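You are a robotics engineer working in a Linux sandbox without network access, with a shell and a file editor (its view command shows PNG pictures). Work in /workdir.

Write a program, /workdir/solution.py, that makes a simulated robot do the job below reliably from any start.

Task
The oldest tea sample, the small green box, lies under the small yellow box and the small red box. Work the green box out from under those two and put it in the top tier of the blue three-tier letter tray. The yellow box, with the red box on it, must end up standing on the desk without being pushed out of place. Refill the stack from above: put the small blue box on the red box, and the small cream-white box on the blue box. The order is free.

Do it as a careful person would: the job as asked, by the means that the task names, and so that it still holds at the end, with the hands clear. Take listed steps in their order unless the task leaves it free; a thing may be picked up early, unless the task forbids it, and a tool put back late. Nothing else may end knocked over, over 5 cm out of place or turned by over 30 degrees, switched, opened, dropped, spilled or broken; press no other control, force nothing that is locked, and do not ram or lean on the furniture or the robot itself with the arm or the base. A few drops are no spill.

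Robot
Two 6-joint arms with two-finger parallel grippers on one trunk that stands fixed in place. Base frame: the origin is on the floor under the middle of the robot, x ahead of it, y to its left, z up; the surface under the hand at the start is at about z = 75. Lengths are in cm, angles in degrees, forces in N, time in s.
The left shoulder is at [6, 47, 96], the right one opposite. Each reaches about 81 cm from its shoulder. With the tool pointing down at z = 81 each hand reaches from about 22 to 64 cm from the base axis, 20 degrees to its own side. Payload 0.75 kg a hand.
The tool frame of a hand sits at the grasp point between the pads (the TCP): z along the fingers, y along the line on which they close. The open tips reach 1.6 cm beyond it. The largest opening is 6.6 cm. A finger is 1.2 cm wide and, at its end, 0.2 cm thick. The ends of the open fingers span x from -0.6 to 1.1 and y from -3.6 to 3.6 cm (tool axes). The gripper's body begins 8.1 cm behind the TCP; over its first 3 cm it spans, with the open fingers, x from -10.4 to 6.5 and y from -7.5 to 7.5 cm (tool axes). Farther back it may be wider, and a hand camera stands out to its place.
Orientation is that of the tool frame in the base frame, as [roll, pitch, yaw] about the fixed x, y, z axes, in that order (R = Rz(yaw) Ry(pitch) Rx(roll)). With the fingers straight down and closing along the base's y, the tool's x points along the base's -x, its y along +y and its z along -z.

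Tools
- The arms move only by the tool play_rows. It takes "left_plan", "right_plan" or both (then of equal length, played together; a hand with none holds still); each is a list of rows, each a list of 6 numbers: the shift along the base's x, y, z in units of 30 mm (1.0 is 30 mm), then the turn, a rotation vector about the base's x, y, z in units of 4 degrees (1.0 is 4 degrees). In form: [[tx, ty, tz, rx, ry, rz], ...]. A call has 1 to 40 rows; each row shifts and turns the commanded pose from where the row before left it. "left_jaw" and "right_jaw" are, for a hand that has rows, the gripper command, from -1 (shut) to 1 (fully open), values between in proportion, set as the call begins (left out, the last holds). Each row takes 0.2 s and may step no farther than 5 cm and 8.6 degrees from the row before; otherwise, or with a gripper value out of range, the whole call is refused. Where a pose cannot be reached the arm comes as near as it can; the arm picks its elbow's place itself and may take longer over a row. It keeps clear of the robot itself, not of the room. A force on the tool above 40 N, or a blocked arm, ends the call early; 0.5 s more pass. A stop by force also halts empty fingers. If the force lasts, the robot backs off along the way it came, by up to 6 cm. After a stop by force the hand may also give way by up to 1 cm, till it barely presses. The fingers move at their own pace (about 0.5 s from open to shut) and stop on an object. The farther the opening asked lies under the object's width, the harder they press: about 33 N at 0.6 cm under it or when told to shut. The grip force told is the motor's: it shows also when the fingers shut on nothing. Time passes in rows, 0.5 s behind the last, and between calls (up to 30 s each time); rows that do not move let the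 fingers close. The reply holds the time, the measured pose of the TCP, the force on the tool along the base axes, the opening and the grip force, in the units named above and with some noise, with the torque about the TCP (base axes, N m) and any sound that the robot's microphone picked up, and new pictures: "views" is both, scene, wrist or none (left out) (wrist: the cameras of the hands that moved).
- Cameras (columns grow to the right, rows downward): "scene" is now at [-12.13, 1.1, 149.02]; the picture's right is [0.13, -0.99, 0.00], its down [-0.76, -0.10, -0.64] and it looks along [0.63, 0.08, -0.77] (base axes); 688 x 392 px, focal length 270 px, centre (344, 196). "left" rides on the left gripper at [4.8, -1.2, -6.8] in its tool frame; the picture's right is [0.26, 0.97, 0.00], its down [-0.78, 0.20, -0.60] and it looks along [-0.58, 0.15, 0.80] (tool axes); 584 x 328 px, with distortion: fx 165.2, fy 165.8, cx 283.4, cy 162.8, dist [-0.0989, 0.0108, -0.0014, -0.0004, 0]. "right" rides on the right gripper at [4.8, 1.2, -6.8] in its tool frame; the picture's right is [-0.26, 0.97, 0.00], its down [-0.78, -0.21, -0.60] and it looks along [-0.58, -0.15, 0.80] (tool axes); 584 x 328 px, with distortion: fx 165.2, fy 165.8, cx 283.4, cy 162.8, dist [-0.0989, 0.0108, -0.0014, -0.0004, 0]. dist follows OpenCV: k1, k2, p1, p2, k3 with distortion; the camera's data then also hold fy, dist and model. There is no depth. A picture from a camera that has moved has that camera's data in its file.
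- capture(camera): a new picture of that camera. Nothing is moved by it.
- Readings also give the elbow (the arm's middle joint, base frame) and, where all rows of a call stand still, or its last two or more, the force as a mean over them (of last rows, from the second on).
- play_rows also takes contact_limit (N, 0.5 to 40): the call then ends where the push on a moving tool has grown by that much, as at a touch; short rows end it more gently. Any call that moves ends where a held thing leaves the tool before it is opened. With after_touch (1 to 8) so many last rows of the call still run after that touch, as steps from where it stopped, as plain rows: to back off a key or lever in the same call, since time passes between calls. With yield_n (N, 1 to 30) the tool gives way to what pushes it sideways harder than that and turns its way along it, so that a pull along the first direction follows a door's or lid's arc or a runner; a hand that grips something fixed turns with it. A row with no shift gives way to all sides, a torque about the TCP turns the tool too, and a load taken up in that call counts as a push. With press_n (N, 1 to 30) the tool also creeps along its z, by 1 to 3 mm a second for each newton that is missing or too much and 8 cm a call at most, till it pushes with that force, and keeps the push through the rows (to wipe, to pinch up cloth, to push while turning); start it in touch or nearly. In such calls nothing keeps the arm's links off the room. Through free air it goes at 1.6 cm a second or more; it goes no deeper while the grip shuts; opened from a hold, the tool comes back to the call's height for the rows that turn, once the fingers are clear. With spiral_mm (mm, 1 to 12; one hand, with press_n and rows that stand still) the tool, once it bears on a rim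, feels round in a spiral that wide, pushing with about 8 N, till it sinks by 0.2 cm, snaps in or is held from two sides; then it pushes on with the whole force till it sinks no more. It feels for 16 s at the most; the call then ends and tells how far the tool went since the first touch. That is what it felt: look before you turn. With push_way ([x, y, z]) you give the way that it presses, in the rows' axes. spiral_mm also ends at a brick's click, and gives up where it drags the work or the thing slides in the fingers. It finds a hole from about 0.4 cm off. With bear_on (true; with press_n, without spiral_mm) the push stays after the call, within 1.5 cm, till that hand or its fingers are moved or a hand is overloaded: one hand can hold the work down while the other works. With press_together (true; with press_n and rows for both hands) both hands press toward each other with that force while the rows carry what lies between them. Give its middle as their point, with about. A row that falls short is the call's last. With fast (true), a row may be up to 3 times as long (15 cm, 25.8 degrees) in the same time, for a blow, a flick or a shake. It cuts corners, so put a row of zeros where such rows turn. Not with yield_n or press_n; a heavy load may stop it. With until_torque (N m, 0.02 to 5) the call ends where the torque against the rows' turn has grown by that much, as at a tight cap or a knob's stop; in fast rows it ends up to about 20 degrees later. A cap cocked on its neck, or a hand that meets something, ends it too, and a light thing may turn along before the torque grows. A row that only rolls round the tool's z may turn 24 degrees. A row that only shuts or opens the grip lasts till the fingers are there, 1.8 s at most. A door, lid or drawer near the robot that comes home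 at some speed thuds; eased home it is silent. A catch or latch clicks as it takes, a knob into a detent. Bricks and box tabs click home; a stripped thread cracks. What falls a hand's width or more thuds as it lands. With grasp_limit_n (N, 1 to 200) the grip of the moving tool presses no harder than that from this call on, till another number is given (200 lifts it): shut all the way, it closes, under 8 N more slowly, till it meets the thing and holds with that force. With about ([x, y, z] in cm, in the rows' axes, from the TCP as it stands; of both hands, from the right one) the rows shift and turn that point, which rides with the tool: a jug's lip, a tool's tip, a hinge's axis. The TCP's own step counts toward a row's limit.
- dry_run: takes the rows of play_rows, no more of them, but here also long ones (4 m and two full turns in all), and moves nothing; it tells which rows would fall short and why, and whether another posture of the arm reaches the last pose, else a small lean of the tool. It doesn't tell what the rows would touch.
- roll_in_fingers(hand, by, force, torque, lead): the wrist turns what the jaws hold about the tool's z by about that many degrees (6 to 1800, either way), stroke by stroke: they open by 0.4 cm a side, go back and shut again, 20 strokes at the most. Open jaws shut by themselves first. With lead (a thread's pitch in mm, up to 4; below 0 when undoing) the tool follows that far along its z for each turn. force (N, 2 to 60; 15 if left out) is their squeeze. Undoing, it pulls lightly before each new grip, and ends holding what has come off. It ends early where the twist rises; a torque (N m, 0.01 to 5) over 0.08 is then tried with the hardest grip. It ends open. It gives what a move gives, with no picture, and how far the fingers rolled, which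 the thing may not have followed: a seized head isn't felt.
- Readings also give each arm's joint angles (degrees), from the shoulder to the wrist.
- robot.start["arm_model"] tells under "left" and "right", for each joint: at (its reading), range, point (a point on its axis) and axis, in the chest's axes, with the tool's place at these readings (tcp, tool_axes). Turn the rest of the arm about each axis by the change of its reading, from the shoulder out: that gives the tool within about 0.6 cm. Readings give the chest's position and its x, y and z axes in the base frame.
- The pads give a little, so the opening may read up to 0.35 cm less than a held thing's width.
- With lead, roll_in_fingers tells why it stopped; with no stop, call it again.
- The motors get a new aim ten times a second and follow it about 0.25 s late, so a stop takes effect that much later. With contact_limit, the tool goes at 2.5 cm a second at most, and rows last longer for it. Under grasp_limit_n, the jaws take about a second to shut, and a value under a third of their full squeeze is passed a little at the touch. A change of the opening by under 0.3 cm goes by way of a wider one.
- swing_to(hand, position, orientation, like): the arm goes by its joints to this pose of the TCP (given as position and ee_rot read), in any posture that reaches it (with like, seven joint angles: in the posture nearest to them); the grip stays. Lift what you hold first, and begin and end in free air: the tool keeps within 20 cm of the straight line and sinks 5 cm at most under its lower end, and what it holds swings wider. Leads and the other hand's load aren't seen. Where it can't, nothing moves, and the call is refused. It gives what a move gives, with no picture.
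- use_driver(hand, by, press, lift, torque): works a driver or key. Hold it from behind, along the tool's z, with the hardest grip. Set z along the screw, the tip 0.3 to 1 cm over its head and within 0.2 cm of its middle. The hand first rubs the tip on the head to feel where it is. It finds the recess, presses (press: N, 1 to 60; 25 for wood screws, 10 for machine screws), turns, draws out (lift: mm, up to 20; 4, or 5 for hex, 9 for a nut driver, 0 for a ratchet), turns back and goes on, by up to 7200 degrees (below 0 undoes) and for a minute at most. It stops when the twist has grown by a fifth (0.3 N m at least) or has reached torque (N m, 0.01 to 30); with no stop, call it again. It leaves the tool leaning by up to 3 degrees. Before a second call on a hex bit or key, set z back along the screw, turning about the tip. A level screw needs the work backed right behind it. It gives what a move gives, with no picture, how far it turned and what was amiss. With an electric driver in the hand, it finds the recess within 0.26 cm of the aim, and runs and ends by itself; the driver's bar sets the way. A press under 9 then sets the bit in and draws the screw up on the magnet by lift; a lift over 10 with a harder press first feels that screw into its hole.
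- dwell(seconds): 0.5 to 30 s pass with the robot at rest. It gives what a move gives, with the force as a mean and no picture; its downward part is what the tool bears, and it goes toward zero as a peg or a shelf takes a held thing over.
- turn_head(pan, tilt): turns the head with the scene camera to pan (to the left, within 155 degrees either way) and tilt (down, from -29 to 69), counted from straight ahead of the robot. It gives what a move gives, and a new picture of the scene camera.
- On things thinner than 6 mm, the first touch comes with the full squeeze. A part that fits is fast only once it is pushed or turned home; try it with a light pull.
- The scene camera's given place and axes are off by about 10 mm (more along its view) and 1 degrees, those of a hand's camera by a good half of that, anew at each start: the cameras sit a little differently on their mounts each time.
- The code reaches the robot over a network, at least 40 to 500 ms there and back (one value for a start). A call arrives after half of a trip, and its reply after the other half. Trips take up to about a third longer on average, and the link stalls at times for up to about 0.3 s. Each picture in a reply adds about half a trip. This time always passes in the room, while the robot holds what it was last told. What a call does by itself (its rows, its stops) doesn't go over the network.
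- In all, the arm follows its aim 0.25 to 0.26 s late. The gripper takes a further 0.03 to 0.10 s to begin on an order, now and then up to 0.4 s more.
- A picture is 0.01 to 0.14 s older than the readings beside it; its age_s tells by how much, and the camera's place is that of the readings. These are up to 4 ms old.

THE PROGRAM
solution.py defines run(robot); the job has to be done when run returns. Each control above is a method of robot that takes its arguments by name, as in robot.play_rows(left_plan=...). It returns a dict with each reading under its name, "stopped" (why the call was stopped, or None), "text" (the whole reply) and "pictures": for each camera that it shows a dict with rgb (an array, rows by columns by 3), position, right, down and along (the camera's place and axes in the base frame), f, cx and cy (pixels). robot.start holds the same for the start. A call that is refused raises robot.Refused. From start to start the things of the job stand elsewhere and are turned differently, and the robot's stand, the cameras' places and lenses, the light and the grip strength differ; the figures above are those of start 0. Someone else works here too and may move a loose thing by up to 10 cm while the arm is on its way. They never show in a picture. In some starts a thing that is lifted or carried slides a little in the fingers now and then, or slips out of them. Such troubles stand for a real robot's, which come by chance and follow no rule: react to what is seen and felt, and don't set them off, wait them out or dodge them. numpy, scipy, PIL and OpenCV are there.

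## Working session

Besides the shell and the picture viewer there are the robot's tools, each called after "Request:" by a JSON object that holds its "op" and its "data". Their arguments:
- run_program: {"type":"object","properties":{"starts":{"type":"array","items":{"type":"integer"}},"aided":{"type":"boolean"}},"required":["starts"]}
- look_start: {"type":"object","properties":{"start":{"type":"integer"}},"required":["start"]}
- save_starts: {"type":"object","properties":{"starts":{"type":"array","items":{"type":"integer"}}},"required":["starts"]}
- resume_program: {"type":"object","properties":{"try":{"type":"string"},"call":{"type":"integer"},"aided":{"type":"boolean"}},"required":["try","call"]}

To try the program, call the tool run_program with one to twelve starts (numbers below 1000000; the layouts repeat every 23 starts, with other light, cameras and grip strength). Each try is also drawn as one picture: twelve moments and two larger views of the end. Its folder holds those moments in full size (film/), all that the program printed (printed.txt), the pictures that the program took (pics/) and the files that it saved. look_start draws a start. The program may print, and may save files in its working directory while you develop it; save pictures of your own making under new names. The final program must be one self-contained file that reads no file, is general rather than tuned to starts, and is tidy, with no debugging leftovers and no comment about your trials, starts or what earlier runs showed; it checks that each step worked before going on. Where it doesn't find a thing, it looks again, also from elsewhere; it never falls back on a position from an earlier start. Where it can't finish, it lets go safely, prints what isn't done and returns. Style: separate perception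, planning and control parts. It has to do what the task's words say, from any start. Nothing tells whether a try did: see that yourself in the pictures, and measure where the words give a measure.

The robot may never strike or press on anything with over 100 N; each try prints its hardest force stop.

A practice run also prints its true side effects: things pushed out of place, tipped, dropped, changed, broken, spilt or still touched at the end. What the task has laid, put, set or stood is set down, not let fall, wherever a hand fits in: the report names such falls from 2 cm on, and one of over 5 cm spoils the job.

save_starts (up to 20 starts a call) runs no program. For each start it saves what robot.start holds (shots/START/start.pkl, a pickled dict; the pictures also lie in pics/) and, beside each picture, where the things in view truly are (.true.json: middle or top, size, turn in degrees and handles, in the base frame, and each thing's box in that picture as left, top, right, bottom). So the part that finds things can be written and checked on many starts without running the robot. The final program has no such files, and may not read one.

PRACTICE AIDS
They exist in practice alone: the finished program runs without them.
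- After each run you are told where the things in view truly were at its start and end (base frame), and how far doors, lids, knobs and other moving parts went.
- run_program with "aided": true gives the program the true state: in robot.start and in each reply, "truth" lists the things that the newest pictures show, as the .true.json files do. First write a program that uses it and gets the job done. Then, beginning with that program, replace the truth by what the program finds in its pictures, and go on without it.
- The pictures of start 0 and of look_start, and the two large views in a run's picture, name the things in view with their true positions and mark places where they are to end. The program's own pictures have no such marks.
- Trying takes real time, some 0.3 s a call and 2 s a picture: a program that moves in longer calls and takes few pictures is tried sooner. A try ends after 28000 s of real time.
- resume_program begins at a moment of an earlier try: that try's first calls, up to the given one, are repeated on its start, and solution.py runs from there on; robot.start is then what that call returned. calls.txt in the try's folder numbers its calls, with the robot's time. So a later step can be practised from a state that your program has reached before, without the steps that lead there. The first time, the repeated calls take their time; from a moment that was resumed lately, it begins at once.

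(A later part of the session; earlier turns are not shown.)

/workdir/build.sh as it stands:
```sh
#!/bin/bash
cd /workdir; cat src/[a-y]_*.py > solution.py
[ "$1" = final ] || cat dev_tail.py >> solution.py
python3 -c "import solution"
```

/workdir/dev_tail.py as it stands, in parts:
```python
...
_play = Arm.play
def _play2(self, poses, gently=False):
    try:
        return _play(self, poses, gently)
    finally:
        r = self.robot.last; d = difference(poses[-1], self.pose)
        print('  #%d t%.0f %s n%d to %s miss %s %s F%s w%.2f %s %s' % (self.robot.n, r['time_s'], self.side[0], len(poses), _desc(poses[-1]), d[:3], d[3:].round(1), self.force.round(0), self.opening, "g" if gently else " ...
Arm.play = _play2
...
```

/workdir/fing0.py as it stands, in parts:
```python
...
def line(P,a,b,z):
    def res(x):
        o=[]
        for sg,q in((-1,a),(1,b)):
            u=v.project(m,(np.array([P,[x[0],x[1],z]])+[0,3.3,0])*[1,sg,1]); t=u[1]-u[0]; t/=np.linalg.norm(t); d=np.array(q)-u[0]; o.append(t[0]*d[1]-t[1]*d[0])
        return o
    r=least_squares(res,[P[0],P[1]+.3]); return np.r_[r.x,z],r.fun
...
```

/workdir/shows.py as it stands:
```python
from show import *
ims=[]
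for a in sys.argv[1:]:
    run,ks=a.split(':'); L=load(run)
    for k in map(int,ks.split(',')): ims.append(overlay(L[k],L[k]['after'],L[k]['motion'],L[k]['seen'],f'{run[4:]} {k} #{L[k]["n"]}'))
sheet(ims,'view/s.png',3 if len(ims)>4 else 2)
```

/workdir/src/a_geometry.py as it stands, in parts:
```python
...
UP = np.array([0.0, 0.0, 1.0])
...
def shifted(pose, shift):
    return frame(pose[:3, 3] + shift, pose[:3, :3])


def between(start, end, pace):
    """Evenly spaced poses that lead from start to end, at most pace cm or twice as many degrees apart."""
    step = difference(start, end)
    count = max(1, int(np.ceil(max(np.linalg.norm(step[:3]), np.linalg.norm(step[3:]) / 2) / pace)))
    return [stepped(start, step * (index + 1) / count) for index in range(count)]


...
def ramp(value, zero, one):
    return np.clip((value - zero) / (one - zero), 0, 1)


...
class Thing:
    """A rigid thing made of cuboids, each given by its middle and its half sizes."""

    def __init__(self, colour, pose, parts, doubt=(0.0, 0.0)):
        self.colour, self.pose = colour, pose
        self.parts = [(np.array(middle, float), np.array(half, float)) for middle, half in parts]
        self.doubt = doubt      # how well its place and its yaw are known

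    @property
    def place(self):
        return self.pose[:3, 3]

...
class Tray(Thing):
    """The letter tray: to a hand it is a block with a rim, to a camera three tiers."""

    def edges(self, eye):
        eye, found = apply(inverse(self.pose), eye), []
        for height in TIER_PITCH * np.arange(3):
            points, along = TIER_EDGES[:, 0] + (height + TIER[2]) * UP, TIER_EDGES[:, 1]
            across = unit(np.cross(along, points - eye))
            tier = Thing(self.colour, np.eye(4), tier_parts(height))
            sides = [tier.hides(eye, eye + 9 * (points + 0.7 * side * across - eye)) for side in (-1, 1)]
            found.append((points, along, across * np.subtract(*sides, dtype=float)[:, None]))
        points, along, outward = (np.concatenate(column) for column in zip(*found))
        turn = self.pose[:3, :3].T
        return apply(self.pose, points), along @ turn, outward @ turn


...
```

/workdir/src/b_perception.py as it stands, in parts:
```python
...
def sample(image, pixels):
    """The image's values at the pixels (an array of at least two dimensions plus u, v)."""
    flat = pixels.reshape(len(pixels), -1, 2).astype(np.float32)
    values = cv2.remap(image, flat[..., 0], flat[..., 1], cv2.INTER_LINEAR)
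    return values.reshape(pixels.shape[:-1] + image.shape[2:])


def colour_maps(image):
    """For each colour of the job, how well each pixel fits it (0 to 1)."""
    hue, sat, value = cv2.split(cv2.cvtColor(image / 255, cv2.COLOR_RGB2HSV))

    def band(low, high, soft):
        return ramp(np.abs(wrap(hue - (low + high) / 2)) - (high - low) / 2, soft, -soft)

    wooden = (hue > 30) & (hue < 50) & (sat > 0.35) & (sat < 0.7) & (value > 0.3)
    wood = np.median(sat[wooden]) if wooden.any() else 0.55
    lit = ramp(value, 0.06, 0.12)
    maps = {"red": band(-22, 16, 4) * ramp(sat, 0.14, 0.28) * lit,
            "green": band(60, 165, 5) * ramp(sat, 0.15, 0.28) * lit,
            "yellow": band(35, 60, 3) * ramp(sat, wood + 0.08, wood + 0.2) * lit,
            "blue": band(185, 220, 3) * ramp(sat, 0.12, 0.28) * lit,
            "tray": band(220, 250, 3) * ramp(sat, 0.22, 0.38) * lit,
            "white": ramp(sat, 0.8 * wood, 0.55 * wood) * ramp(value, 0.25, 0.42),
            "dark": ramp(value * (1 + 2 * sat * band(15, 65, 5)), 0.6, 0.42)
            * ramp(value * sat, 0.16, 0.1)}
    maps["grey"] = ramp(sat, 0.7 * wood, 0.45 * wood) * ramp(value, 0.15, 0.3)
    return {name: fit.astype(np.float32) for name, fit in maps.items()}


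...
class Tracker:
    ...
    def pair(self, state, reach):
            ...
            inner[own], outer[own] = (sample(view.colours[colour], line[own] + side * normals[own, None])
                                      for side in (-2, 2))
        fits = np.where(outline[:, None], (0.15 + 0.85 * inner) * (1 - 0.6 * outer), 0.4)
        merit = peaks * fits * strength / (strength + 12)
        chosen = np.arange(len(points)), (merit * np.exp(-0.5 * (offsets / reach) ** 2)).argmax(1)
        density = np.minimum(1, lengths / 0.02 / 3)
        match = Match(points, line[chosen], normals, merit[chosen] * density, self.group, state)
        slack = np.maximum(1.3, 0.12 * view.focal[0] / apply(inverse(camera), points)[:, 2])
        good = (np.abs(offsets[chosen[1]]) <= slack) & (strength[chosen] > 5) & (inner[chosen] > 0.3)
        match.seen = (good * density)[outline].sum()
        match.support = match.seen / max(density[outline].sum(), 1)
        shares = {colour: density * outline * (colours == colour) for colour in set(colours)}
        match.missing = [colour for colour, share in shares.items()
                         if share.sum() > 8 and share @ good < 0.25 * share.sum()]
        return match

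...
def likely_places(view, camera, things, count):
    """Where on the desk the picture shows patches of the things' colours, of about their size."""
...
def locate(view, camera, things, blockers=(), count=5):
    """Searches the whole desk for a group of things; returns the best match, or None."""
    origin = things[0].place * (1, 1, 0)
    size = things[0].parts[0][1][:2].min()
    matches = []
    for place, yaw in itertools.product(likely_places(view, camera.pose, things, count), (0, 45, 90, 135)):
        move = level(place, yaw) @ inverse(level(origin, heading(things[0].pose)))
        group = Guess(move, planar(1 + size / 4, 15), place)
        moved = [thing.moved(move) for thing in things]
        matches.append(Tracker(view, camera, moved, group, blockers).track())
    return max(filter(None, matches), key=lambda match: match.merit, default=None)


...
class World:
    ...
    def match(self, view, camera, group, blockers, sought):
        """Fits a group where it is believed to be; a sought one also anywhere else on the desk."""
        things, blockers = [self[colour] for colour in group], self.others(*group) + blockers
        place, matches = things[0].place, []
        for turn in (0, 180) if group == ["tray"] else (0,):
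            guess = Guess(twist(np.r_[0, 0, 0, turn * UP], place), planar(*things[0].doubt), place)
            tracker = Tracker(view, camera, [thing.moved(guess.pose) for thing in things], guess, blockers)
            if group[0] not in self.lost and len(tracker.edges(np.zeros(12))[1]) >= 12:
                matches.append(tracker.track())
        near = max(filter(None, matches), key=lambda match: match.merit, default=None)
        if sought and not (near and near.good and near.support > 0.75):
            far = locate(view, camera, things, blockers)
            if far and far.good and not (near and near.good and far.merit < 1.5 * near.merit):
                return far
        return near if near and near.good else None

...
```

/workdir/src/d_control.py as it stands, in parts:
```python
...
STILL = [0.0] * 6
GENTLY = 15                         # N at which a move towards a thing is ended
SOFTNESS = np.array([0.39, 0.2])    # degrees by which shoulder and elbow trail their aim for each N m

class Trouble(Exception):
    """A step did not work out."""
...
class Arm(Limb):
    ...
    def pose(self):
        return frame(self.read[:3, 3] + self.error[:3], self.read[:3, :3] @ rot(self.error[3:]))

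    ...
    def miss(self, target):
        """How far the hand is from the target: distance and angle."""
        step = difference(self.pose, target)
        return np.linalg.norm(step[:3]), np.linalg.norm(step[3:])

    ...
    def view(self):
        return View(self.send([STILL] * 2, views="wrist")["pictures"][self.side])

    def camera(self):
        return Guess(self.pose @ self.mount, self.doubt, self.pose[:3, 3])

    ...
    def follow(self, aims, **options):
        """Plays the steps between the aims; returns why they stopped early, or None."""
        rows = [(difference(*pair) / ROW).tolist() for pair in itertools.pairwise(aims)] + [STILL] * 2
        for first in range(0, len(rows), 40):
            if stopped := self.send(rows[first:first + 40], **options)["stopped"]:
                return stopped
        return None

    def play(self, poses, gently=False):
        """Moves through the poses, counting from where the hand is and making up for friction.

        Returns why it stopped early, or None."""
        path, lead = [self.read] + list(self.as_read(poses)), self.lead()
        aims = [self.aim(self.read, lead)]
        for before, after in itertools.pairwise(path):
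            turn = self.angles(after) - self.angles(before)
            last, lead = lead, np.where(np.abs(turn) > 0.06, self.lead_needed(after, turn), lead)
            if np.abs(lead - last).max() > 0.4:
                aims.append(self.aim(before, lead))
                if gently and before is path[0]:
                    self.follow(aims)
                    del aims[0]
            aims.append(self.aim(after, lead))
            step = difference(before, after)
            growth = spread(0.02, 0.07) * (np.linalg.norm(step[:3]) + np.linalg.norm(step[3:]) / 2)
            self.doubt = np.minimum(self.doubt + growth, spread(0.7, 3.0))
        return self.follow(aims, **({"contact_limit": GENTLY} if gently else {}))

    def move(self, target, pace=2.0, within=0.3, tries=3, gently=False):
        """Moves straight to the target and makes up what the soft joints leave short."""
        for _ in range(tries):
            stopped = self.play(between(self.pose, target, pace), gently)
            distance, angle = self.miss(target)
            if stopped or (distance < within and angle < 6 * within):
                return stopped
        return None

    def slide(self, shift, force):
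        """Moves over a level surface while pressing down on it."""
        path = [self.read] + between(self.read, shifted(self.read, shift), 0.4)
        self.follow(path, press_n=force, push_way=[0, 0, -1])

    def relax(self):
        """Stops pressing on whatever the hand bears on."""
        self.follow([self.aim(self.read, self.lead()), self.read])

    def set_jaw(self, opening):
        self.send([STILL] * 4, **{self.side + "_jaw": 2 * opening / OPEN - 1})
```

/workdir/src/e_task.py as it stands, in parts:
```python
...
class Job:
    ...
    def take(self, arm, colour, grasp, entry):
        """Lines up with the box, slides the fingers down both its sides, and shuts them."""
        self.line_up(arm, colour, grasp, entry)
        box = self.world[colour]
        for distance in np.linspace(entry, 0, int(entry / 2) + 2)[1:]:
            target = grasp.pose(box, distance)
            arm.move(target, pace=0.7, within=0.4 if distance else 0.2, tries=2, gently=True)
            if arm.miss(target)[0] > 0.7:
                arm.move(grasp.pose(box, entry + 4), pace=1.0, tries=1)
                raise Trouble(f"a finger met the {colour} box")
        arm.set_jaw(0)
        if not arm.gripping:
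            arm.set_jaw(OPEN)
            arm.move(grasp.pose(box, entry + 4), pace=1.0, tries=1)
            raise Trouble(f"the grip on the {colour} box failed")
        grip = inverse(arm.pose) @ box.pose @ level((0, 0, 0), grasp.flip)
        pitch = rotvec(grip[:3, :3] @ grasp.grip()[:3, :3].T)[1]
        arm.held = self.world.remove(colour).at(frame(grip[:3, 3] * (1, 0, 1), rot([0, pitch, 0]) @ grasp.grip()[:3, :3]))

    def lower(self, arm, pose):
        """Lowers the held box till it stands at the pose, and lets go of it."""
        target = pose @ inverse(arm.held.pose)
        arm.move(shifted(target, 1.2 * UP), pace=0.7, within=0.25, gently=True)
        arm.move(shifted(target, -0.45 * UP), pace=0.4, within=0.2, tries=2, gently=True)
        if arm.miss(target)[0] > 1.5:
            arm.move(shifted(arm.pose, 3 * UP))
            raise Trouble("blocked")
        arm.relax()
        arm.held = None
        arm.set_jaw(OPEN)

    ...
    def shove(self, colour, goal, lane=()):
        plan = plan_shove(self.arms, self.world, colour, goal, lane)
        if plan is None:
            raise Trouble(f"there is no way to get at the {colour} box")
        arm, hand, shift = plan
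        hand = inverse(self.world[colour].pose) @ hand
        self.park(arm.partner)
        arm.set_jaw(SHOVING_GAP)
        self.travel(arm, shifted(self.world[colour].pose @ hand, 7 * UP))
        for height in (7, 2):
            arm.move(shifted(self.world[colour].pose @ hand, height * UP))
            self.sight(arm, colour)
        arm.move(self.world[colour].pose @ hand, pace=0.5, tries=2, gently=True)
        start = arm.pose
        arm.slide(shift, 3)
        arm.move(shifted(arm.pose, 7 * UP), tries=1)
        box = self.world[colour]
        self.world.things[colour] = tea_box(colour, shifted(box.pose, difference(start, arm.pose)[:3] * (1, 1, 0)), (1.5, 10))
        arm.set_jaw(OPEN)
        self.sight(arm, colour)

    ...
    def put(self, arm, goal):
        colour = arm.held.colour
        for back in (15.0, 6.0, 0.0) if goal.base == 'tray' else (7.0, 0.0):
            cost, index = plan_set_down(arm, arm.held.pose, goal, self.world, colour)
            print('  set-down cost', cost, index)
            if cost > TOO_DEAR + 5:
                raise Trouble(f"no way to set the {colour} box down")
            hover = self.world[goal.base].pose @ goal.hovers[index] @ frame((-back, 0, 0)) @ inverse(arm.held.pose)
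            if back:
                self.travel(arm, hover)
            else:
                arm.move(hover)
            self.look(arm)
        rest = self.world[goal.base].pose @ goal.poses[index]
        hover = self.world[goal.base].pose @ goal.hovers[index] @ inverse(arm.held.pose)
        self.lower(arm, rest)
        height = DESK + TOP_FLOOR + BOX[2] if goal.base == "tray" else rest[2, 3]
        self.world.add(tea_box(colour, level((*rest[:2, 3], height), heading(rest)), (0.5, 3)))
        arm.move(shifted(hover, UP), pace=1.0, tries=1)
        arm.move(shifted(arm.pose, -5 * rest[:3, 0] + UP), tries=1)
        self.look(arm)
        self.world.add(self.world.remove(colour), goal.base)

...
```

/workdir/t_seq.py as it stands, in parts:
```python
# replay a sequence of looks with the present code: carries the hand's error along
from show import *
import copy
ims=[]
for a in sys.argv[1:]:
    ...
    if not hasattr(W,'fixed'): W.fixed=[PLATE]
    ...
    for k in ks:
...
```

```bash
cd /workdir; python3 - <<'E'
p='src/a_geometry.py'; s=open(p).read()
s=s.replace('''    """A rigid thing made of cuboids, each given by its middle and its half sizes."""
''','''    """A rigid thing made of cuboids, each given by its middle and its half sizes."""
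    period = 180        # the turn in plan after which it looks the same
''').replace('''to a camera three tiers."""
''','''to a camera three tiers."""
    period = 360
''')
open(p,'w').write(s)
p='src/b_perception.py'; s=open(p).read()
s=s.replace('''    for place, yaw in itertools.product(likely_places(view, camera.pose, things, count), (0, 45, 90, 135)):
''','''    places = likely_places(view, camera.pose, things, count)
    for place, yaw in itertools.product(places, range(0, things[0].period, 45)):
''')
s=s.replace('''        for turn in (0, 180) if group == ["tray"] else (0,):
''','''        for turn in range(0, things[0].period, 180):
''').replace('''        near = max(filter(None, matches), key=lambda match: match.merit, default=None)
        if sought''','''        near = max(filter(None, matches), key=lambda match: match.merit + 10 * (match is matches[0]), default=None)
        if sought''')
open(p,'w').write(s)
p='src/d_control.py'; s=open(p).read()
s=s.replace('''GENTLY = 15                         # N at which a move towards a thing is ended
''','')
s=s.replace("def play(self, poses, gently=False):","def play(self, poses):").replace('''                if gently and before is path[0]:
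                    self.follow(aims)
                    del aims[0]
''','').replace('''self.follow(aims, **({"contact_limit": GENTLY} if gently else {}))''','self.follow(aims)')
s=s.replace(", tries=3, gently=False):",", tries=3):").replace("pace), gently)","pace))")
s=s.replace('''    def slide(self''','''    def feel_to(self, target, within=0.25):
        """Moves to the target in stages so short that the soft joints can't press hard on anything.

        Returns False where something holds the hand back."""
        stages = between(self.pose, target, 1.9)
        for stage in stages:
            self.move(stage, pace=0.6, within=within if stage is stages[-1] else 0.45, tries=2)
            if self.miss(stage)[0] > 0.75:
                return False
        return True

    def slide(self''')
open(p,'w').write(s)
p='src/e_task.py'; s=open(p).read()
old=s[s.index('        for distance in np.linspace(entry, 0'):s.index('        arm.set_jaw(0)')]
s=s.replace(old,'''        if not arm.feel_to(grasp.pose(box)):
            arm.move(grasp.pose(box, entry + 4), pace=1.0, tries=1)
            raise Trouble(f"a finger met the {colour} box")
''')
old=s[s.index('        arm.move(shifted(target, 1.2 * UP)'):s.index('        arm.relax()\n        arm.held = None')]
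s=s.replace(old,'''        above = arm.pose
        if not arm.feel_to(shifted(target, 1.0 * UP), within=0.2):
            arm.move(above, pace=1.0, tries=1)
            raise Trouble("blocked")
        arm.move(shifted(target, -0.4 * UP), pace=0.4, tries=1)
''')
s=s.replace("arm.move(self.world[colour].pose @ hand, pace=0.5, tries=2, gently=True)","arm.move(self.world[colour].pose @ hand, pace=0.5, tries=1)")
s=s.replace('''        arm.move(shifted(hover, UP), pace=1.0, tries=1)
        arm.move(shifted(arm.pose, -5 * rest[:3, 0] + UP), tries=1)''','''        arm.move(hover, pace=1.0, tries=1)
        arm.move(shifted(hover, -6 * rest[:3, 0] + UP), tries=1)''')
open(p,'w').write(s)
E
sed -i 's/^def _play2(self, poses, gently=False):/def _play2(self, poses):/; s/return _play(self, poses, gently)/return _play(self, poses)/; s/"g" if gently else ""/""/' dev_tail.py; ./build.sh; sed -n '/^> shove/,/^> extract/p' runs/011_start20/trace.txt | cut -c1-200;python3 shows.py 011_start20:1,2,3,4
```

```text
> shove white  
  #8 jaw r 2.5 -> w2.50 moved [ 0.01 -0.01  0.04  0.07 -0.07 -0.  ] F[ 5.  6. -2.]
  #9 t31 r n13 to (21.16 -1.55 88.10 az-0.0 t0.0) miss [ 0.09 -0.37 -0.42] [-1.2 -0.9  0.2] F[ -5. -16.  -1.] w2.50  
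  #10 t32 r n1 to (21.16 -1.55 88.10 az-0.0 t0.0) miss [-0.13  0.16  0.07] [-0.   0.2 -0. ] F[ 1.  3. -5.] w2.50  
LOOK 3 #11 [ 0.1   1.08  0.    0.66 -1.98 -1.49] blue[s0.92 n12 46.5 2.1 34] white[s0.61 n23 22.2 -3.5 95] tray[s0.97 n34 64.9 1.1 -2] cpu 0.5
  #12 t35 r n3 to (21.46 -2.75 83.10 az-1.3 t0.0) miss [-0.05 -0.15  0.29] [ 0.3 -0.2  0. ] F[1. 3. 5.] w2.50  
  #13 t37 r n1 to (21.46 -2.75 83.10 az-1.3 t0.0) miss [ 0.04  0.12 -0.05] [0.2 0.1 0.1] F[ -6. -15.   1.] w2.50  
LOOK 4 #14 [-0.03  0.01 -0.02 -0.11  0.08  0.11] tray[s1.00 n27 64.9 1.1 -2] cpu 0.3
TROUBLE shove the white box is not where it was
> survey white
  #15 t43 r n15 to (30.00 -33.00 107.00 az-0.0 t0.0) miss [0.19 0.39 0.49] [ 0.7  0.4 -0.3] F[ 0.  1. -7.] w2.50  
LOOK 5 #16 [-1.65 -0.63  2.24  0.44 -0.6   0.52] green[s0.73 n75 31.9 4.7 0] blue[s0.93 n33 46.6 1.9 33] white[s0.84 n27 22.2 -4.2 95] tray[s0.95 n164 65.1 1.4 -0] cpu 2.6
  #17 t50 r n11 to (34.00 -9.00 101.00 az-0.0 t-5.0) miss [ 0.13 -0.1  -0.77] [-0.8  0.   0.3] F[-11. -15.  -6.] w2.50  
LOOK 6 #18 [ 0.22 -0.43 -0.03 -0.6   0.17  0.57] green[s0.97 n92 32.0 5.1 -0] blue[s1.00 n14 46.8 2.0 32] white[s0.90 n19 22.3 -3.9 96] tray[s0.91 n59 65.1 1.7 -0] cpu 0.6
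> extract
> shove white  
  #19 jaw r 2.5 -> w2.50 moved [ 0.    0.04  0.02  0.1  -0.01 -0.01] F[ -9. -13.  -5.]
  #20 t61 r n31 to (22.17 -3.73 87.89 az135.0 t30.0) miss [-0.31 -0.29  0.05] [-1.3  1.3  0.4] F[ -9. -12.   0.] w2.50  
  #21 t63 r n1 to (22.17 -3.73 87.89 az135.0 t30.0) miss [-0.1  -0.1  -0.01] [-0.5  0.4  0.2] F[ 6. 12. -3.] w2.50  
LOOK 7 #22 [-0.32 -0.4  -0.33 -2.86 -0.59  1.66] green[s0.75 n62 32.1 4.9 -0] white[s0.58 n26 22.4 -3.5 96] cpu 0.3
  #23 t66 r n3 to (22.23 -3.35 82.89 az135.0 t30.0) miss [-0.11 -0.13  0.04] [ 0.4 -0.3  0.1] F[1. 3. 4.] w2.50  
LOOK 8 #24 [ 0.01 -0.33  0.06 -0.28  0.48  0.39] green[s0.80 n44 32.2 4.6 0] white[s0.64 n28 22.3 -3.0 97] cpu 0.4
  #26 t70 r n5 to (22.17 -2.87 80.89 az135.4 t30.0) miss [0.42 0.09 0.48] [ 0.4  0.2 -0.7] F[ -6. -13.   9.] w2.50 g 
  #28 t73 r n2 to (22.17 -2.87 80.89 az135.4 t30.0) miss [0.42 0.21 0.48] [ 0.9 -0.3 -0.5] F[7. 6. 7.] w2.51 g 
  #30 t78 r n4 to (24.78 -4.80 88.31 az135.4 t31.4) miss [ 1.   -0.23  0.17] [ 0.3 -1.9  0.6] F[-1. -0. -8.] w2.50  
  #31 jaw r 6.6 -> w6.58 moved [0.13 0.01 0.11 0.13 0.01 0.15] F[-1.  1. -8.]
LOOK 9 #32 [-0.39 -0.05 -0.09  0.16 -0.05  0.81] green[s0.97 n71 31.6 4.6 1] white[s0.85 n28 24.9 -6.4 99] cpu 0.3
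> extract
```

View /workdir/view/s.png

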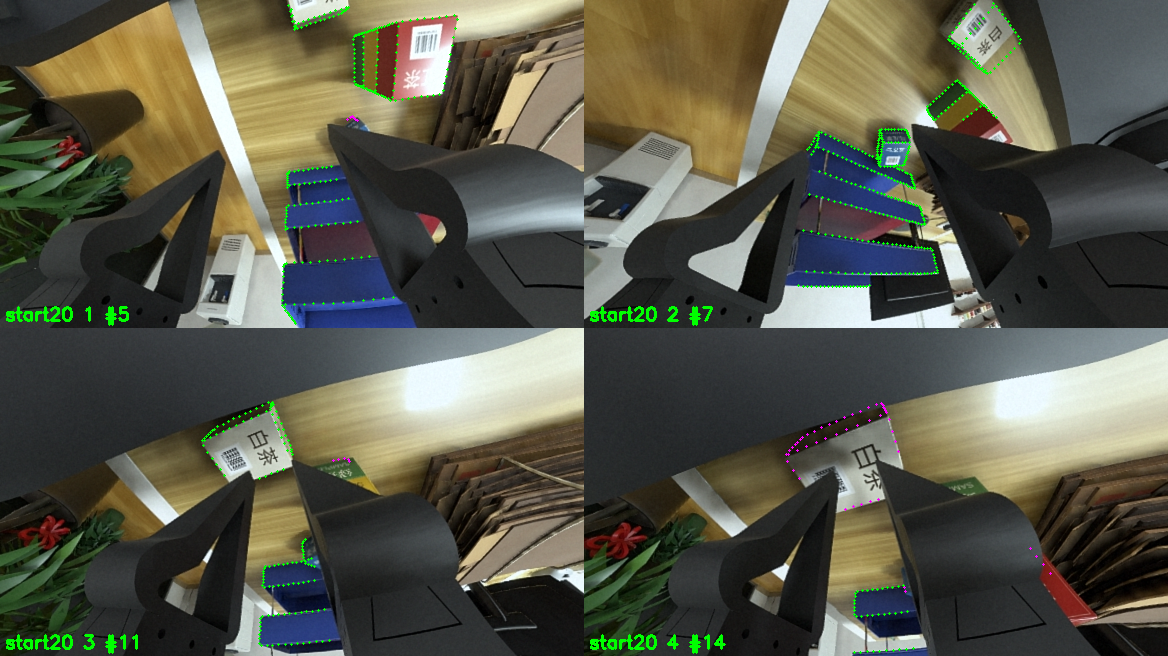

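```bash
cd /workdir; python3 - <<'E'
p='src/b_perception.py'; s=open(p).read()
s=s.replace('''    return {name: fit.astype(np.float32) for name, fit in maps.items()}''','''    maps["shade"] = ramp(value, 0.36, 0.24)
    return {name: fit.astype(np.float32) for name, fit in maps.items()}''')
old=s[s.index('        good = (np.abs(offsets[chosen[1]]) <= slack)'):s.index('        shares = {colour')]
new='''        sharp = (np.abs(offsets[chosen[1]]) <= slack) & (strength[chosen] > 5)
        good = sharp & (inner[chosen] > 0.3)
        shaded = sharp & ~good & (sample(view.pure["shade"], (line[chosen] - 2 * normals)[:, None])[:, 0] > 0.5)
        match.seen = density[outline & good].sum()
        match.support = (match.seen + min(density[outline & shaded].sum(), 0.6 * match.seen)) / max(density[outline].sum(), 1)
'''
s=s.replace(old,new)
open(p,'w').write(s)
E
./build.sh; python3 t_seq.py 011_start20:3,4 011_start20:7,8
```

```text
011_start20 3 [ 0.1   1.08  0.    0.67 -1.99 -1.5 ] sd [0.35 0.41 0.08 0.39 0.21 0.99] {'blue': (array([46.48,  2.15]), 34, np.float64(1.0), 12), 'white': (array([22.15, -3.47]), 95, np.float64(0.92), 23), 'tray': (array([64.87,  1.11]), -2, np.float64(0.92), 36)}
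011_start20 4 [-0.63 -0.06 -0.13 -0.6  -0.07  0.15] sd [0.3  0.32 0.11 0.53 0.23 0.88] {'white': (array([22.74, -3.43]), 95, np.float64(0.59), 17), 'tray': (array([64.36,  1.07]), -1, np.float64(0.96), 27)}
011_start20 7 [-0.32 -0.4  -0.33 -2.86 -0.59  1.66] sd [0.35 0.35 0.04 0.19 0.15 1.29] {'green': (array([32.14,  4.93]), 0, np.float64(0.75), 62), 'yellow': (array([32.14,  4.93]), 0, np.float64(0.75), 62), 'red': (array([32.14,  4.93]), 0, np.float64(0.75), 62), 'white': (array([22.37, -3.49]), 96, np.float64(0.64), 26)}
011_start20 8 [ 0.01 -0.33  0.06 -0.28  0.48  0.39] sd [0.26 0.26 0.03 0.24 0.17 0.97] {'green': (array([32.22,  4.57]), 0, np.float64(0.84), 44), 'yellow': (array([32.22,  4.57]), 0, np.float64(0.84), 44), 'red': (array([32.22,  4.57]), 0, np.float64(0.84), 44), 'white': (array([22.31, -3.01]), 97, np.float64(0.66), 28)}
```

Request:
{"op": "run_program", "data": {"starts": [4,2,20]}}

```text
start 4: the program ran to its end; ended at 353 s after 157 calls; force stops 0; side effects: none; picture: runs/012_start4/film.png
truly, at the start (base frame, cm): tea sample box middle [32.0, 5.8, 77.2], turned -90.0 degrees; out-tray stack upper tier top [65.0, 2.5, 97.0], turned -90.0 degrees; tea sample box middle [46.4, -11.2, 77.2], turned 45.0 degrees; tea sample box middle [32.0, 5.8, 86.2], turned -90.0 degrees; tea sample box middle [31.6, -10.1, 77.2], turned -176.0 degrees; tea sample box middle [32.0, 5.8, 81.7], turned -90.0 degrees; tied bundle of flat boxes middle [42.5, 36.0, 82.5], turned -86.0 degrees; red ledger middle [65.0, 3.0, 87.4], turned -90.0 degrees; out-tray stack middle [65.0, 2.5, 88.3], turned -90.0 degrees; flat gift box middle [43.4, 34.6, 77.8], turned -94.0 degrees
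truly, at the end (base frame, cm): tea sample box middle [62.0, -3.6, 99.2], turned -61.0 degrees; out-tray stack upper tier top [65.0, 2.5, 97.0], turned -90.0 degrees; tea sample box middle [32.2, 5.8, 86.2], turned 90.0 degrees; tea sample box middle [32.2, 5.7, 81.7], turned -89.0 degrees; tea sample box middle [32.0, 5.6, 90.7], turned 88.0 degrees; tied bundle of flat boxes middle [42.5, 36.0, 82.5], turned -86.0 degrees; flat gift box middle [43.4, 34.6, 77.8], turned -94.0 degrees; flat gift box middle [43.4, 36.1, 77.0], turned -87.0 degrees; flat gift box middle [42.4, 35.3, 76.2], turned -90.0 degrees; flat gift box middle [42.5, 35.6, 75.4], turned -90.0 degrees; tea sample box middle [32.2, 5.7, 77.2], turned -89.0 degrees
TROUBLE line_up the white box is not where it was
TROUBLE line_up the white box is not where it was
TROUBLE line_up the white box is not where it was

start 2: the program ran to its end; ended at 282 s after 139 calls; force stops 0; side effects: none; picture: runs/012_start2/film.png
truly, at the start (base frame, cm): tea sample box middle [32.0, 0.8, 77.2], turned -90.0 degrees; out-tray stack upper tier top [65.0, -2.5, 97.0], turned -90.0 degrees; tea sample box middle [29.0, -11.6, 77.2], turned 169.0 degrees; tea sample box middle [32.0, 0.8, 86.2], turned -90.0 degrees; tea sample box middle [31.7, -22.3, 77.3], turned -159.0 degrees; tea sample box middle [32.0, 0.8, 81.7], turned -90.0 degrees; tied bundle of flat boxes middle [42.5, 31.0, 82.5], turned -86.0 degrees; red ledger middle [65.0, -2.0, 87.4], turned -90.0 degrees; flat gift box middle [43.4, 29.6, 77.8], turned -94.0 degrees; out-tray stack middle [65.0, -2.5, 88.3], turned -90.0 degrees; flat gift box middle [42.4, 30.3, 76.2], turned -90.0 degrees; flat gift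 box middle [43.4, 31.1, 77.0], turned -87.0 degrees
truly, at the end (base frame, cm): tea sample box middle [62.9, -9.5, 99.2], turned -90.0 degrees; out-tray stack upper tier top [65.0, -2.5, 97.0], turned -90.0 degrees; tea sample box middle [32.7, 1.0, 86.2], turned 86.0 degrees; tea sample box middle [32.5, 0.6, 81.7], turned -90.0 degrees; tea sample box middle [32.8, 1.0, 90.7], turned 87.0 degrees; tied bundle of flat boxes middle [42.5, 31.0, 82.5], turned -86.0 degrees; flat gift box middle [43.4, 29.6, 77.8], turned -94.0 degrees; flat gift box middle [43.4, 31.1, 77.0], turned -87.0 degrees; flat gift box middle [42.4, 30.3, 76.2], turned -90.0 degrees; flat gift box middle [42.5, 30.6, 75.4], turned -90.0 degrees; tea sample box middle [32.5, 0.5, 77.2], turned -90.0 degrees

start 20: the program ran to its end; ended at 310 s after 152 calls; force stops 0; side effects: none; picture: runs/012_start20/film.png
truly, at the start (base frame, cm): tea sample box middle [32.0, 5.8, 77.2], turned -90.0 degrees; out-tray stack upper tier top [65.0, 2.5, 97.0], turned -90.0 degrees; tea sample box middle [46.8, 3.0, 77.2], turned 124.0 degrees; tea sample box middle [32.0, 5.8, 86.2], turned -90.0 degrees; tea sample box middle [22.4, -3.1, 77.2], turned 7.0 degrees; tea sample box middle [32.0, 5.8, 81.7], turned -90.0 degrees; tied bundle of flat boxes middle [42.5, 36.0, 82.5], turned -86.0 degrees; flat gift box middle [43.4, 34.6, 77.8], turned -94.0 degrees; out-tray stack middle [65.0, 2.5, 88.3], turned -90.0 degrees; red ledger middle [65.0, 3.0, 87.4], turned -90.0 degrees; flat gift box middle [42.4, 35.3, 76.2], turned -90.0 degrees; flat gift box middle [43.4, 36.1, 77.0], turned -87.0 degrees
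truly, at the end (base frame, cm): tea sample box middle [62.0, -3.7, 99.2], turned -62.0 degrees; out-tray stack upper tier top [65.0, 2.5, 97.0], turned -90.0 degrees; tea sample box middle [32.1, 5.9, 86.2], turned 88.0 degrees; tea sample box middle [32.2, 5.6, 81.7], turned -90.0 degrees; tea sample box middle [32.2, 5.9, 90.7], turned -93.0 degrees; tied bundle of flat boxes middle [42.5, 36.0, 82.5], turned -86.0 degrees; flat gift box middle [43.4, 34.6, 77.8], turned -94.0 degrees; flat gift box middle [43.4, 36.1, 77.0], turned -87.0 degrees; flat gift box middle [42.4, 35.3, 76.2], turned -90.0 degrees; flat gift box middle [42.5, 35.6, 75.4], turned -90.0 degrees; tea sample box middle [32.1, 5.5, 77.2], turned -90.0 degrees
```

```bash
cd /workdir; cp -r src src_v2; sed -n '/^> put right/,$p' runs/012_start4/trace.txt | cut -c1-190 | grep -v "^  #.* n[0-9] to" | head -70
```

```text
> put right 
  set-down cost 2.5045364543532536 3250
  #61 t126 r n16 to (46.81 -12.46 107.67 az30.3 t50.0) miss [-0.06  0.33  0.03] [0.6 1.4 0.2] F[1. 2. 5.] w5.76  
   held green [ 0.    0.01  0.05 -0.59  2.77 -0.48]
LOOK 10 #62 [-0.03  0.65  1.09  1.89 -1.21  1.17] tray[s0.87 n122 65.0 1.9 3] cpu 0.3
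  set-down cost 2.0404152047494972 2482
   held green [ 0.    0.02 -0.01 -0.73 -0.06 -0.61]
LOOK 11 #64 [-0.   -0.61 -0.37  1.14  0.36 -0.01] tray[s1.00 n43 65.0 2.5 1] cpu 0.3
  set-down cost 2.9227474670294944 3250
   held green [ 0.    0.02  0.   -0.41  0.16 -0.29]
LOOK 12 #66 [-0.02  0.09  0.07  0.36 -0.41  0.52] tray[s1.00 n40 65.0 2.5 0] cpu 0.3
> lower right 
  #73 jaw r 6.6 -> w6.59 moved [-0.04 -0.08 -0.39  0.04  0.49 -0.42] F[8. 7. 1.]
LOOK 13 #76 [ 0.13 -0.08 -0.17  0.25 -0.09  0.13] tray[s1.00 n79 64.9 2.5 0] green[s0.94 n39 62.1 -3.6 29] cpu 0.4
> transfer blue 
  #77 t161 r n24 to (44.33 -9.12 87.45 az-44.6 t30.0) miss [-0.57 -0.27  0.49] [-2.2 -0.7 -0.4] F[2. 3. 5.] w6.59  
> take right blue Grasp(flip=180, tilt=30, back=0.5, up=0.7, lean=15.0) 
> line_up right blue Grasp(flip=180, tilt=30, back=0.5, up=0.7, lean=15.0) 
LOOK 14 #79 [-0.28  0.21 -0.43  0.08  4.18  0.74] blue[s1.00 n50 46.5 -11.3 135] white[s0.95 n19 31.6 -10.3 95] tray[s1.00 n34 65.1 2.7 1] cpu 0.5
LOOK 15 #81 [-0.02 -0.03 -0.02 -0.06 -0.09 -0.09] blue[s1.00 n50 46.5 -11.3 136] white[s1.00 n14 31.7 -10.3 94] tray[s0.97 n29 65.0 2.7 1] cpu 0.6
LOOK 16 #83 [ 0.02  0.01  0.02 -0.12  0.17 -0.18] blue[s0.98 n49 46.6 -11.3 136] white[s1.00 n12 31.6 -10.4 95] tray[s0.94 n29 65.0 2.8 1] cpu 0.5
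  #87 jaw r 0.0 -> w5.76 moved [ 0.13  0.04 -0.01  0.11 -0.25  0.26] F[-2. -2.  4.]
> put right 
  set-down cost 0.0 0
  #89 t184 r n14 to (24.73 5.55 90.58 az0.6 t30.0) miss [ 0.06 -0.11 -0.07] [-0.7  0.8 -0.1] F[0. 3. 5.] w5.76  
   held blue [-0.02 -0.04  0.08  0.32  0.5  -0.38]
LOOK 17 #90 [-0.18 -0.05  0.28  1.13  0.52  0.12] white[s0.96 n26 31.5 -10.3 95] tray[s0.98 n53 65.2 2.8 1] cpu 0.3
  set-down cost 0.0 0
   held blue [-0.02  0.   -0.01 -0.32 -0.3   0.07]
LOOK 18 #94 [ 0.13  0.01 -0.17  0.4  -0.23 -0.07] white[s0.98 n49 31.5 -10.3 95] tray[s0.97 n30 65.4 3.2 0] yellow[s1.00 n11 32.1 5.5 -0] cpu 0.4
> lower right 
  #101 jaw r 6.6 -> w6.59 moved [-0.04  0.05  0.01  0.17  0.2   0.01] F[-3. -7. -2.]
LOOK 19 #104 [-0.04 -0.06 -0.05 -0.35 -0.2   0.15] white[s0.98 n49 31.6 -10.2 95] tray[s0.95 n86 65.0 2.8 1] yellow[s0.93 n43 32.1 5.5 1] blue[s0.96 n48 32.1 5.6 -1] cpu 0.7
> transfer white 
  #105 t215 r n21 to (31.94 -14.11 87.27 az94.7 t40.0) miss [-0.23 -0.07  0.4 ] [-0.2  1.7 -0. ] F[-10.  -6.   2.] w6.59  
> take right white Grasp(flip=0, tilt=40, back=0.5, up=0.7, lean=20.0) 
> line_up right white Grasp(flip=0, tilt=40, back=0.5, up=0.7, lean=20.0) 
LOOK 20 #107 [-0.37  0.93  0.67  5.35 -0.42 -4.65] tray[s0.89 n57 64.1 2.5 -2] yellow[s0.94 n83 31.1 6.3 2] cpu 0.7
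TROUBLE line_up the white box is not where it was
> survey white
  #108 t225 r n25 to (30.00 -33.00 107.00 az-0.0 t0.0) miss [0.48 0.35 0.43] [-1.5 -0.4  1. ] F[-9. -4. -6.] w6.59  
LOOK 21 #109 [ 0.61  0.14  0.87  0.16 -0.16 -0.27] white[s0.87 n39 31.2 -9.9 94] tray[s1.00 n222 64.9 2.9 0] yellow[s0.86 n87 31.8 6.0 -0] cpu 3.1
  #110 t232 r n11 to (34.00 -9.00 101.00 az-0.0 t-5.0) miss [-0.06 -0.23 -0.64] [-0.6  0.4 -0.4] F[-11. -14.  -6.] w6.59  
LOOK 22 #111 [ 0.4  -0.15  0.05  6.56  4.02  2.49] white[s1.00 n36 31.5 -9.9 95] tray[s0.97 n69 65.2 2.7 0] yellow[s0.96 n92 32.0 5.9 1] cpu 0.8
> transfer white 
  #112 t241 r n26 to (31.78 -13.75 87.27 az94.5 t40.0) miss [-0.23 -0.09  0.15] [-0.4  1.1  0.6] F[-0.  1.  5.] w6.59  
> take right white Grasp(flip=0, tilt=40, back=0.5, up=0.7, lean=20.0) 
> line_up right white Grasp(flip=0, tilt=40, back=0.5, up=0.7, lean=20.0) 
LOOK 23 #114 [ 0.77 -0.39  0.09  3.73 -1.98 -5.45] white[s0.62 n21 31.3 -9.9 94] tray[s0.89 n70 64.9 2.9 0] yellow[s0.93 n82 31.9 6.1 2] cpu 0.7
LOOK 24 #116 [-1.13  0.27 -0.03 -0.02  0.12 -1.34] tray[s0.76 n24 64.2 2.1 -2] yellow[s0.95 n78 31.2 6.2 0] cpu 0.7
TROUBLE line_up the white box is not where it was
> survey white
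  #117 t254 r n25 to (30.00 -33.00 107.00 az-0.0 t0.0) miss [0.19 0.37 0.28] [-1.2 -0.4  0.7] F[ 2.  2. -8.] w6.59  
LOOK 25 #118 [ 0.56  0.09  0.8   0.13 -0.22 -0.31] white[s0.98 n43 39.8 -14.6 97] tray[s1.00 n222 64.9 2.7 0] yellow[s0.86 n87 31.8 5.9 -0] cpu 2.8
  #119 t262 r n11 to (34.00 -9.00 101.00 az-0.0 t-5.0) miss [ 0.05  0.03 -0.76] [-0.5  0.4 -0.3] F[-12. -14.  -6.] w6.59  
LOOK 26 #120 [ 0.35 -0.06 -0.01  6.25  3.69  3.27] white[s1.00 n45 40.0 -14.7 96] tray[s0.99 n70 65.2 2.6 0] yellow[s0.97 n92 32.0 5.8 1] cpu 0.8
> transfer white 
  #121 t271 r n25 to (40.34 -17.75 87.45 az96.4 t30.0) miss [-0.34 -0.06  0.19] [-0.3  1.5  0.5] F[-12.  -5.   1.] w6.59  
> take right white Grasp(flip=0, tilt=30, back=0.5, up=0.7, lean=15.0) 
> line_up right white Grasp(flip=0, tilt=30, back=0.5, up=0.7, lean=15.0) 
LOOK 27 #123 [ 0.72 -0.54  0.28  4.67 -1.55 -3.7 ] tray[s0.95 n110 64.9 2.6 0] yellow[s0.92 n50 31.7 6.1 1] cpu 0.8
TROUBLE line_up the white box is not where it was
> survey white
  #124 t280 r n24 to (30.00 -33.00 107.00 az-0.0 t0.0) miss [0.29 0.31 0.58] [-2.2 -0.6  1.1] F[ 2.  1. -8.] w6.59  
LOOK 28 #125 [ 0.68  0.11  0.8   0.15 -0.22 -0.27] white[s0.98 n43 39.9 -14.5 97] tray[s1.00 n222 65.0 2.8 0] yellow[s0.86 n87 31.9 5.9 0] cpu 2.7
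  #126 t288 r n11 to (34.00 -9.00 101.00 az-0.0 t-5.0) miss [ 0.23 -0.17 -0.8 ] [-0.7  0.7 -0.3] F[-12. -15.  -6.] w6.59  
LOOK 29 #127 [-0.68  0.3  -0.36  3.72  4.54  1.89] white[s1.00 n45 40.1 -15.0 96] tray[s1.00 n65 65.3 2.3 0] yellow[s0.96 n78 32.1 5.4 1] cpu 0.7
> transfer white 
  #128 t296 r n25 to (40.43 -18.04 87.45 az96.2 t30.0) miss [-0.41  0.03  0.12] [-0.1  1.5  0.8] F[-12.  -5.   1.] w6.59  
> take right white Grasp(flip=0, tilt=30, back=0.5, up=0.7, lean=15.0) 
```

View /workdir/runs/012_start4/film.png

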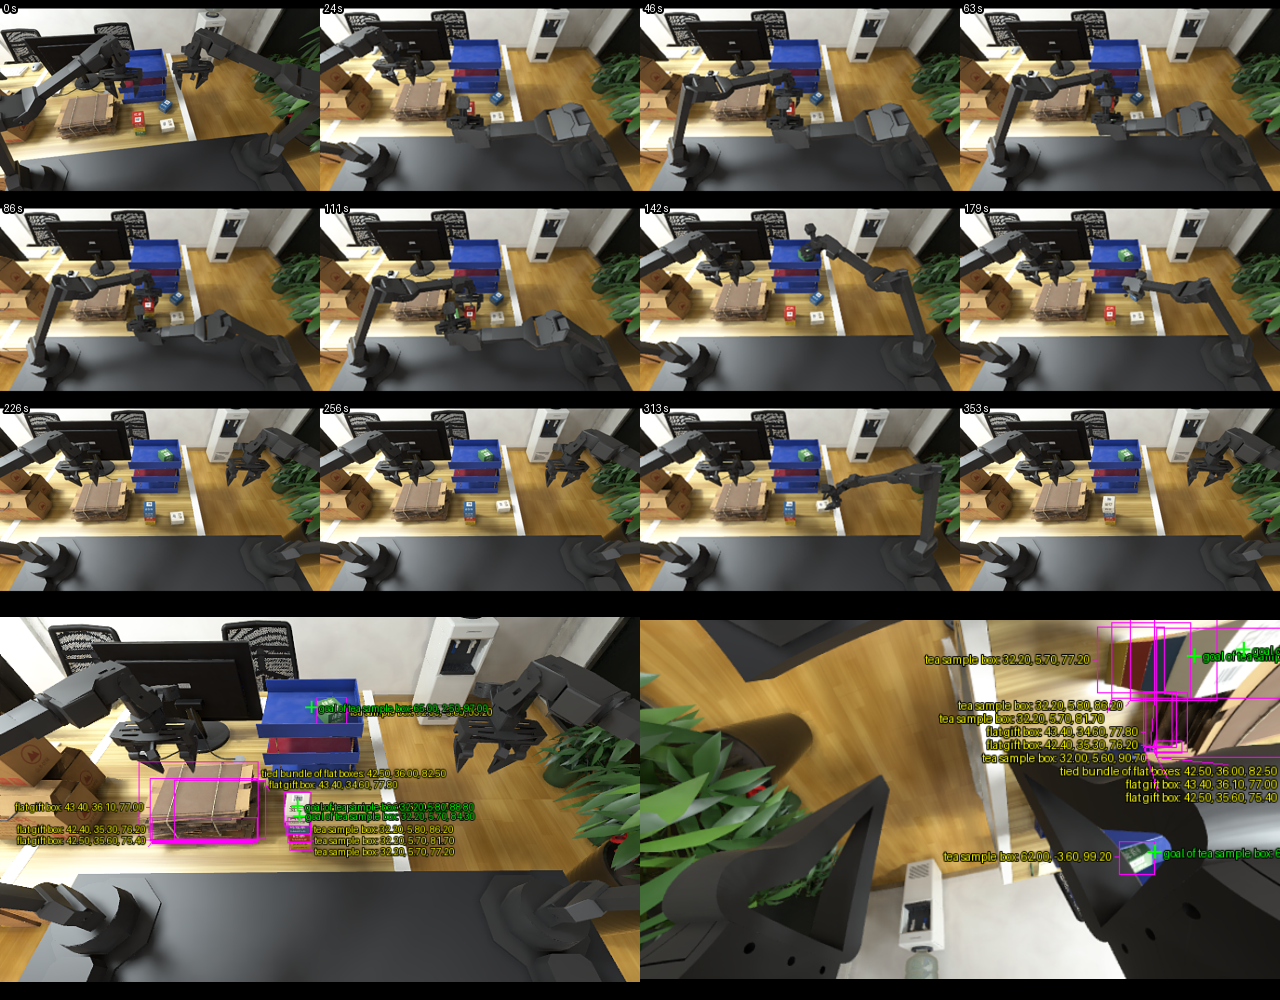

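```bash
cd /workdir; python3 shows.py 012_start4:20,23,24,27,30,17
```

```text
(no output)
```

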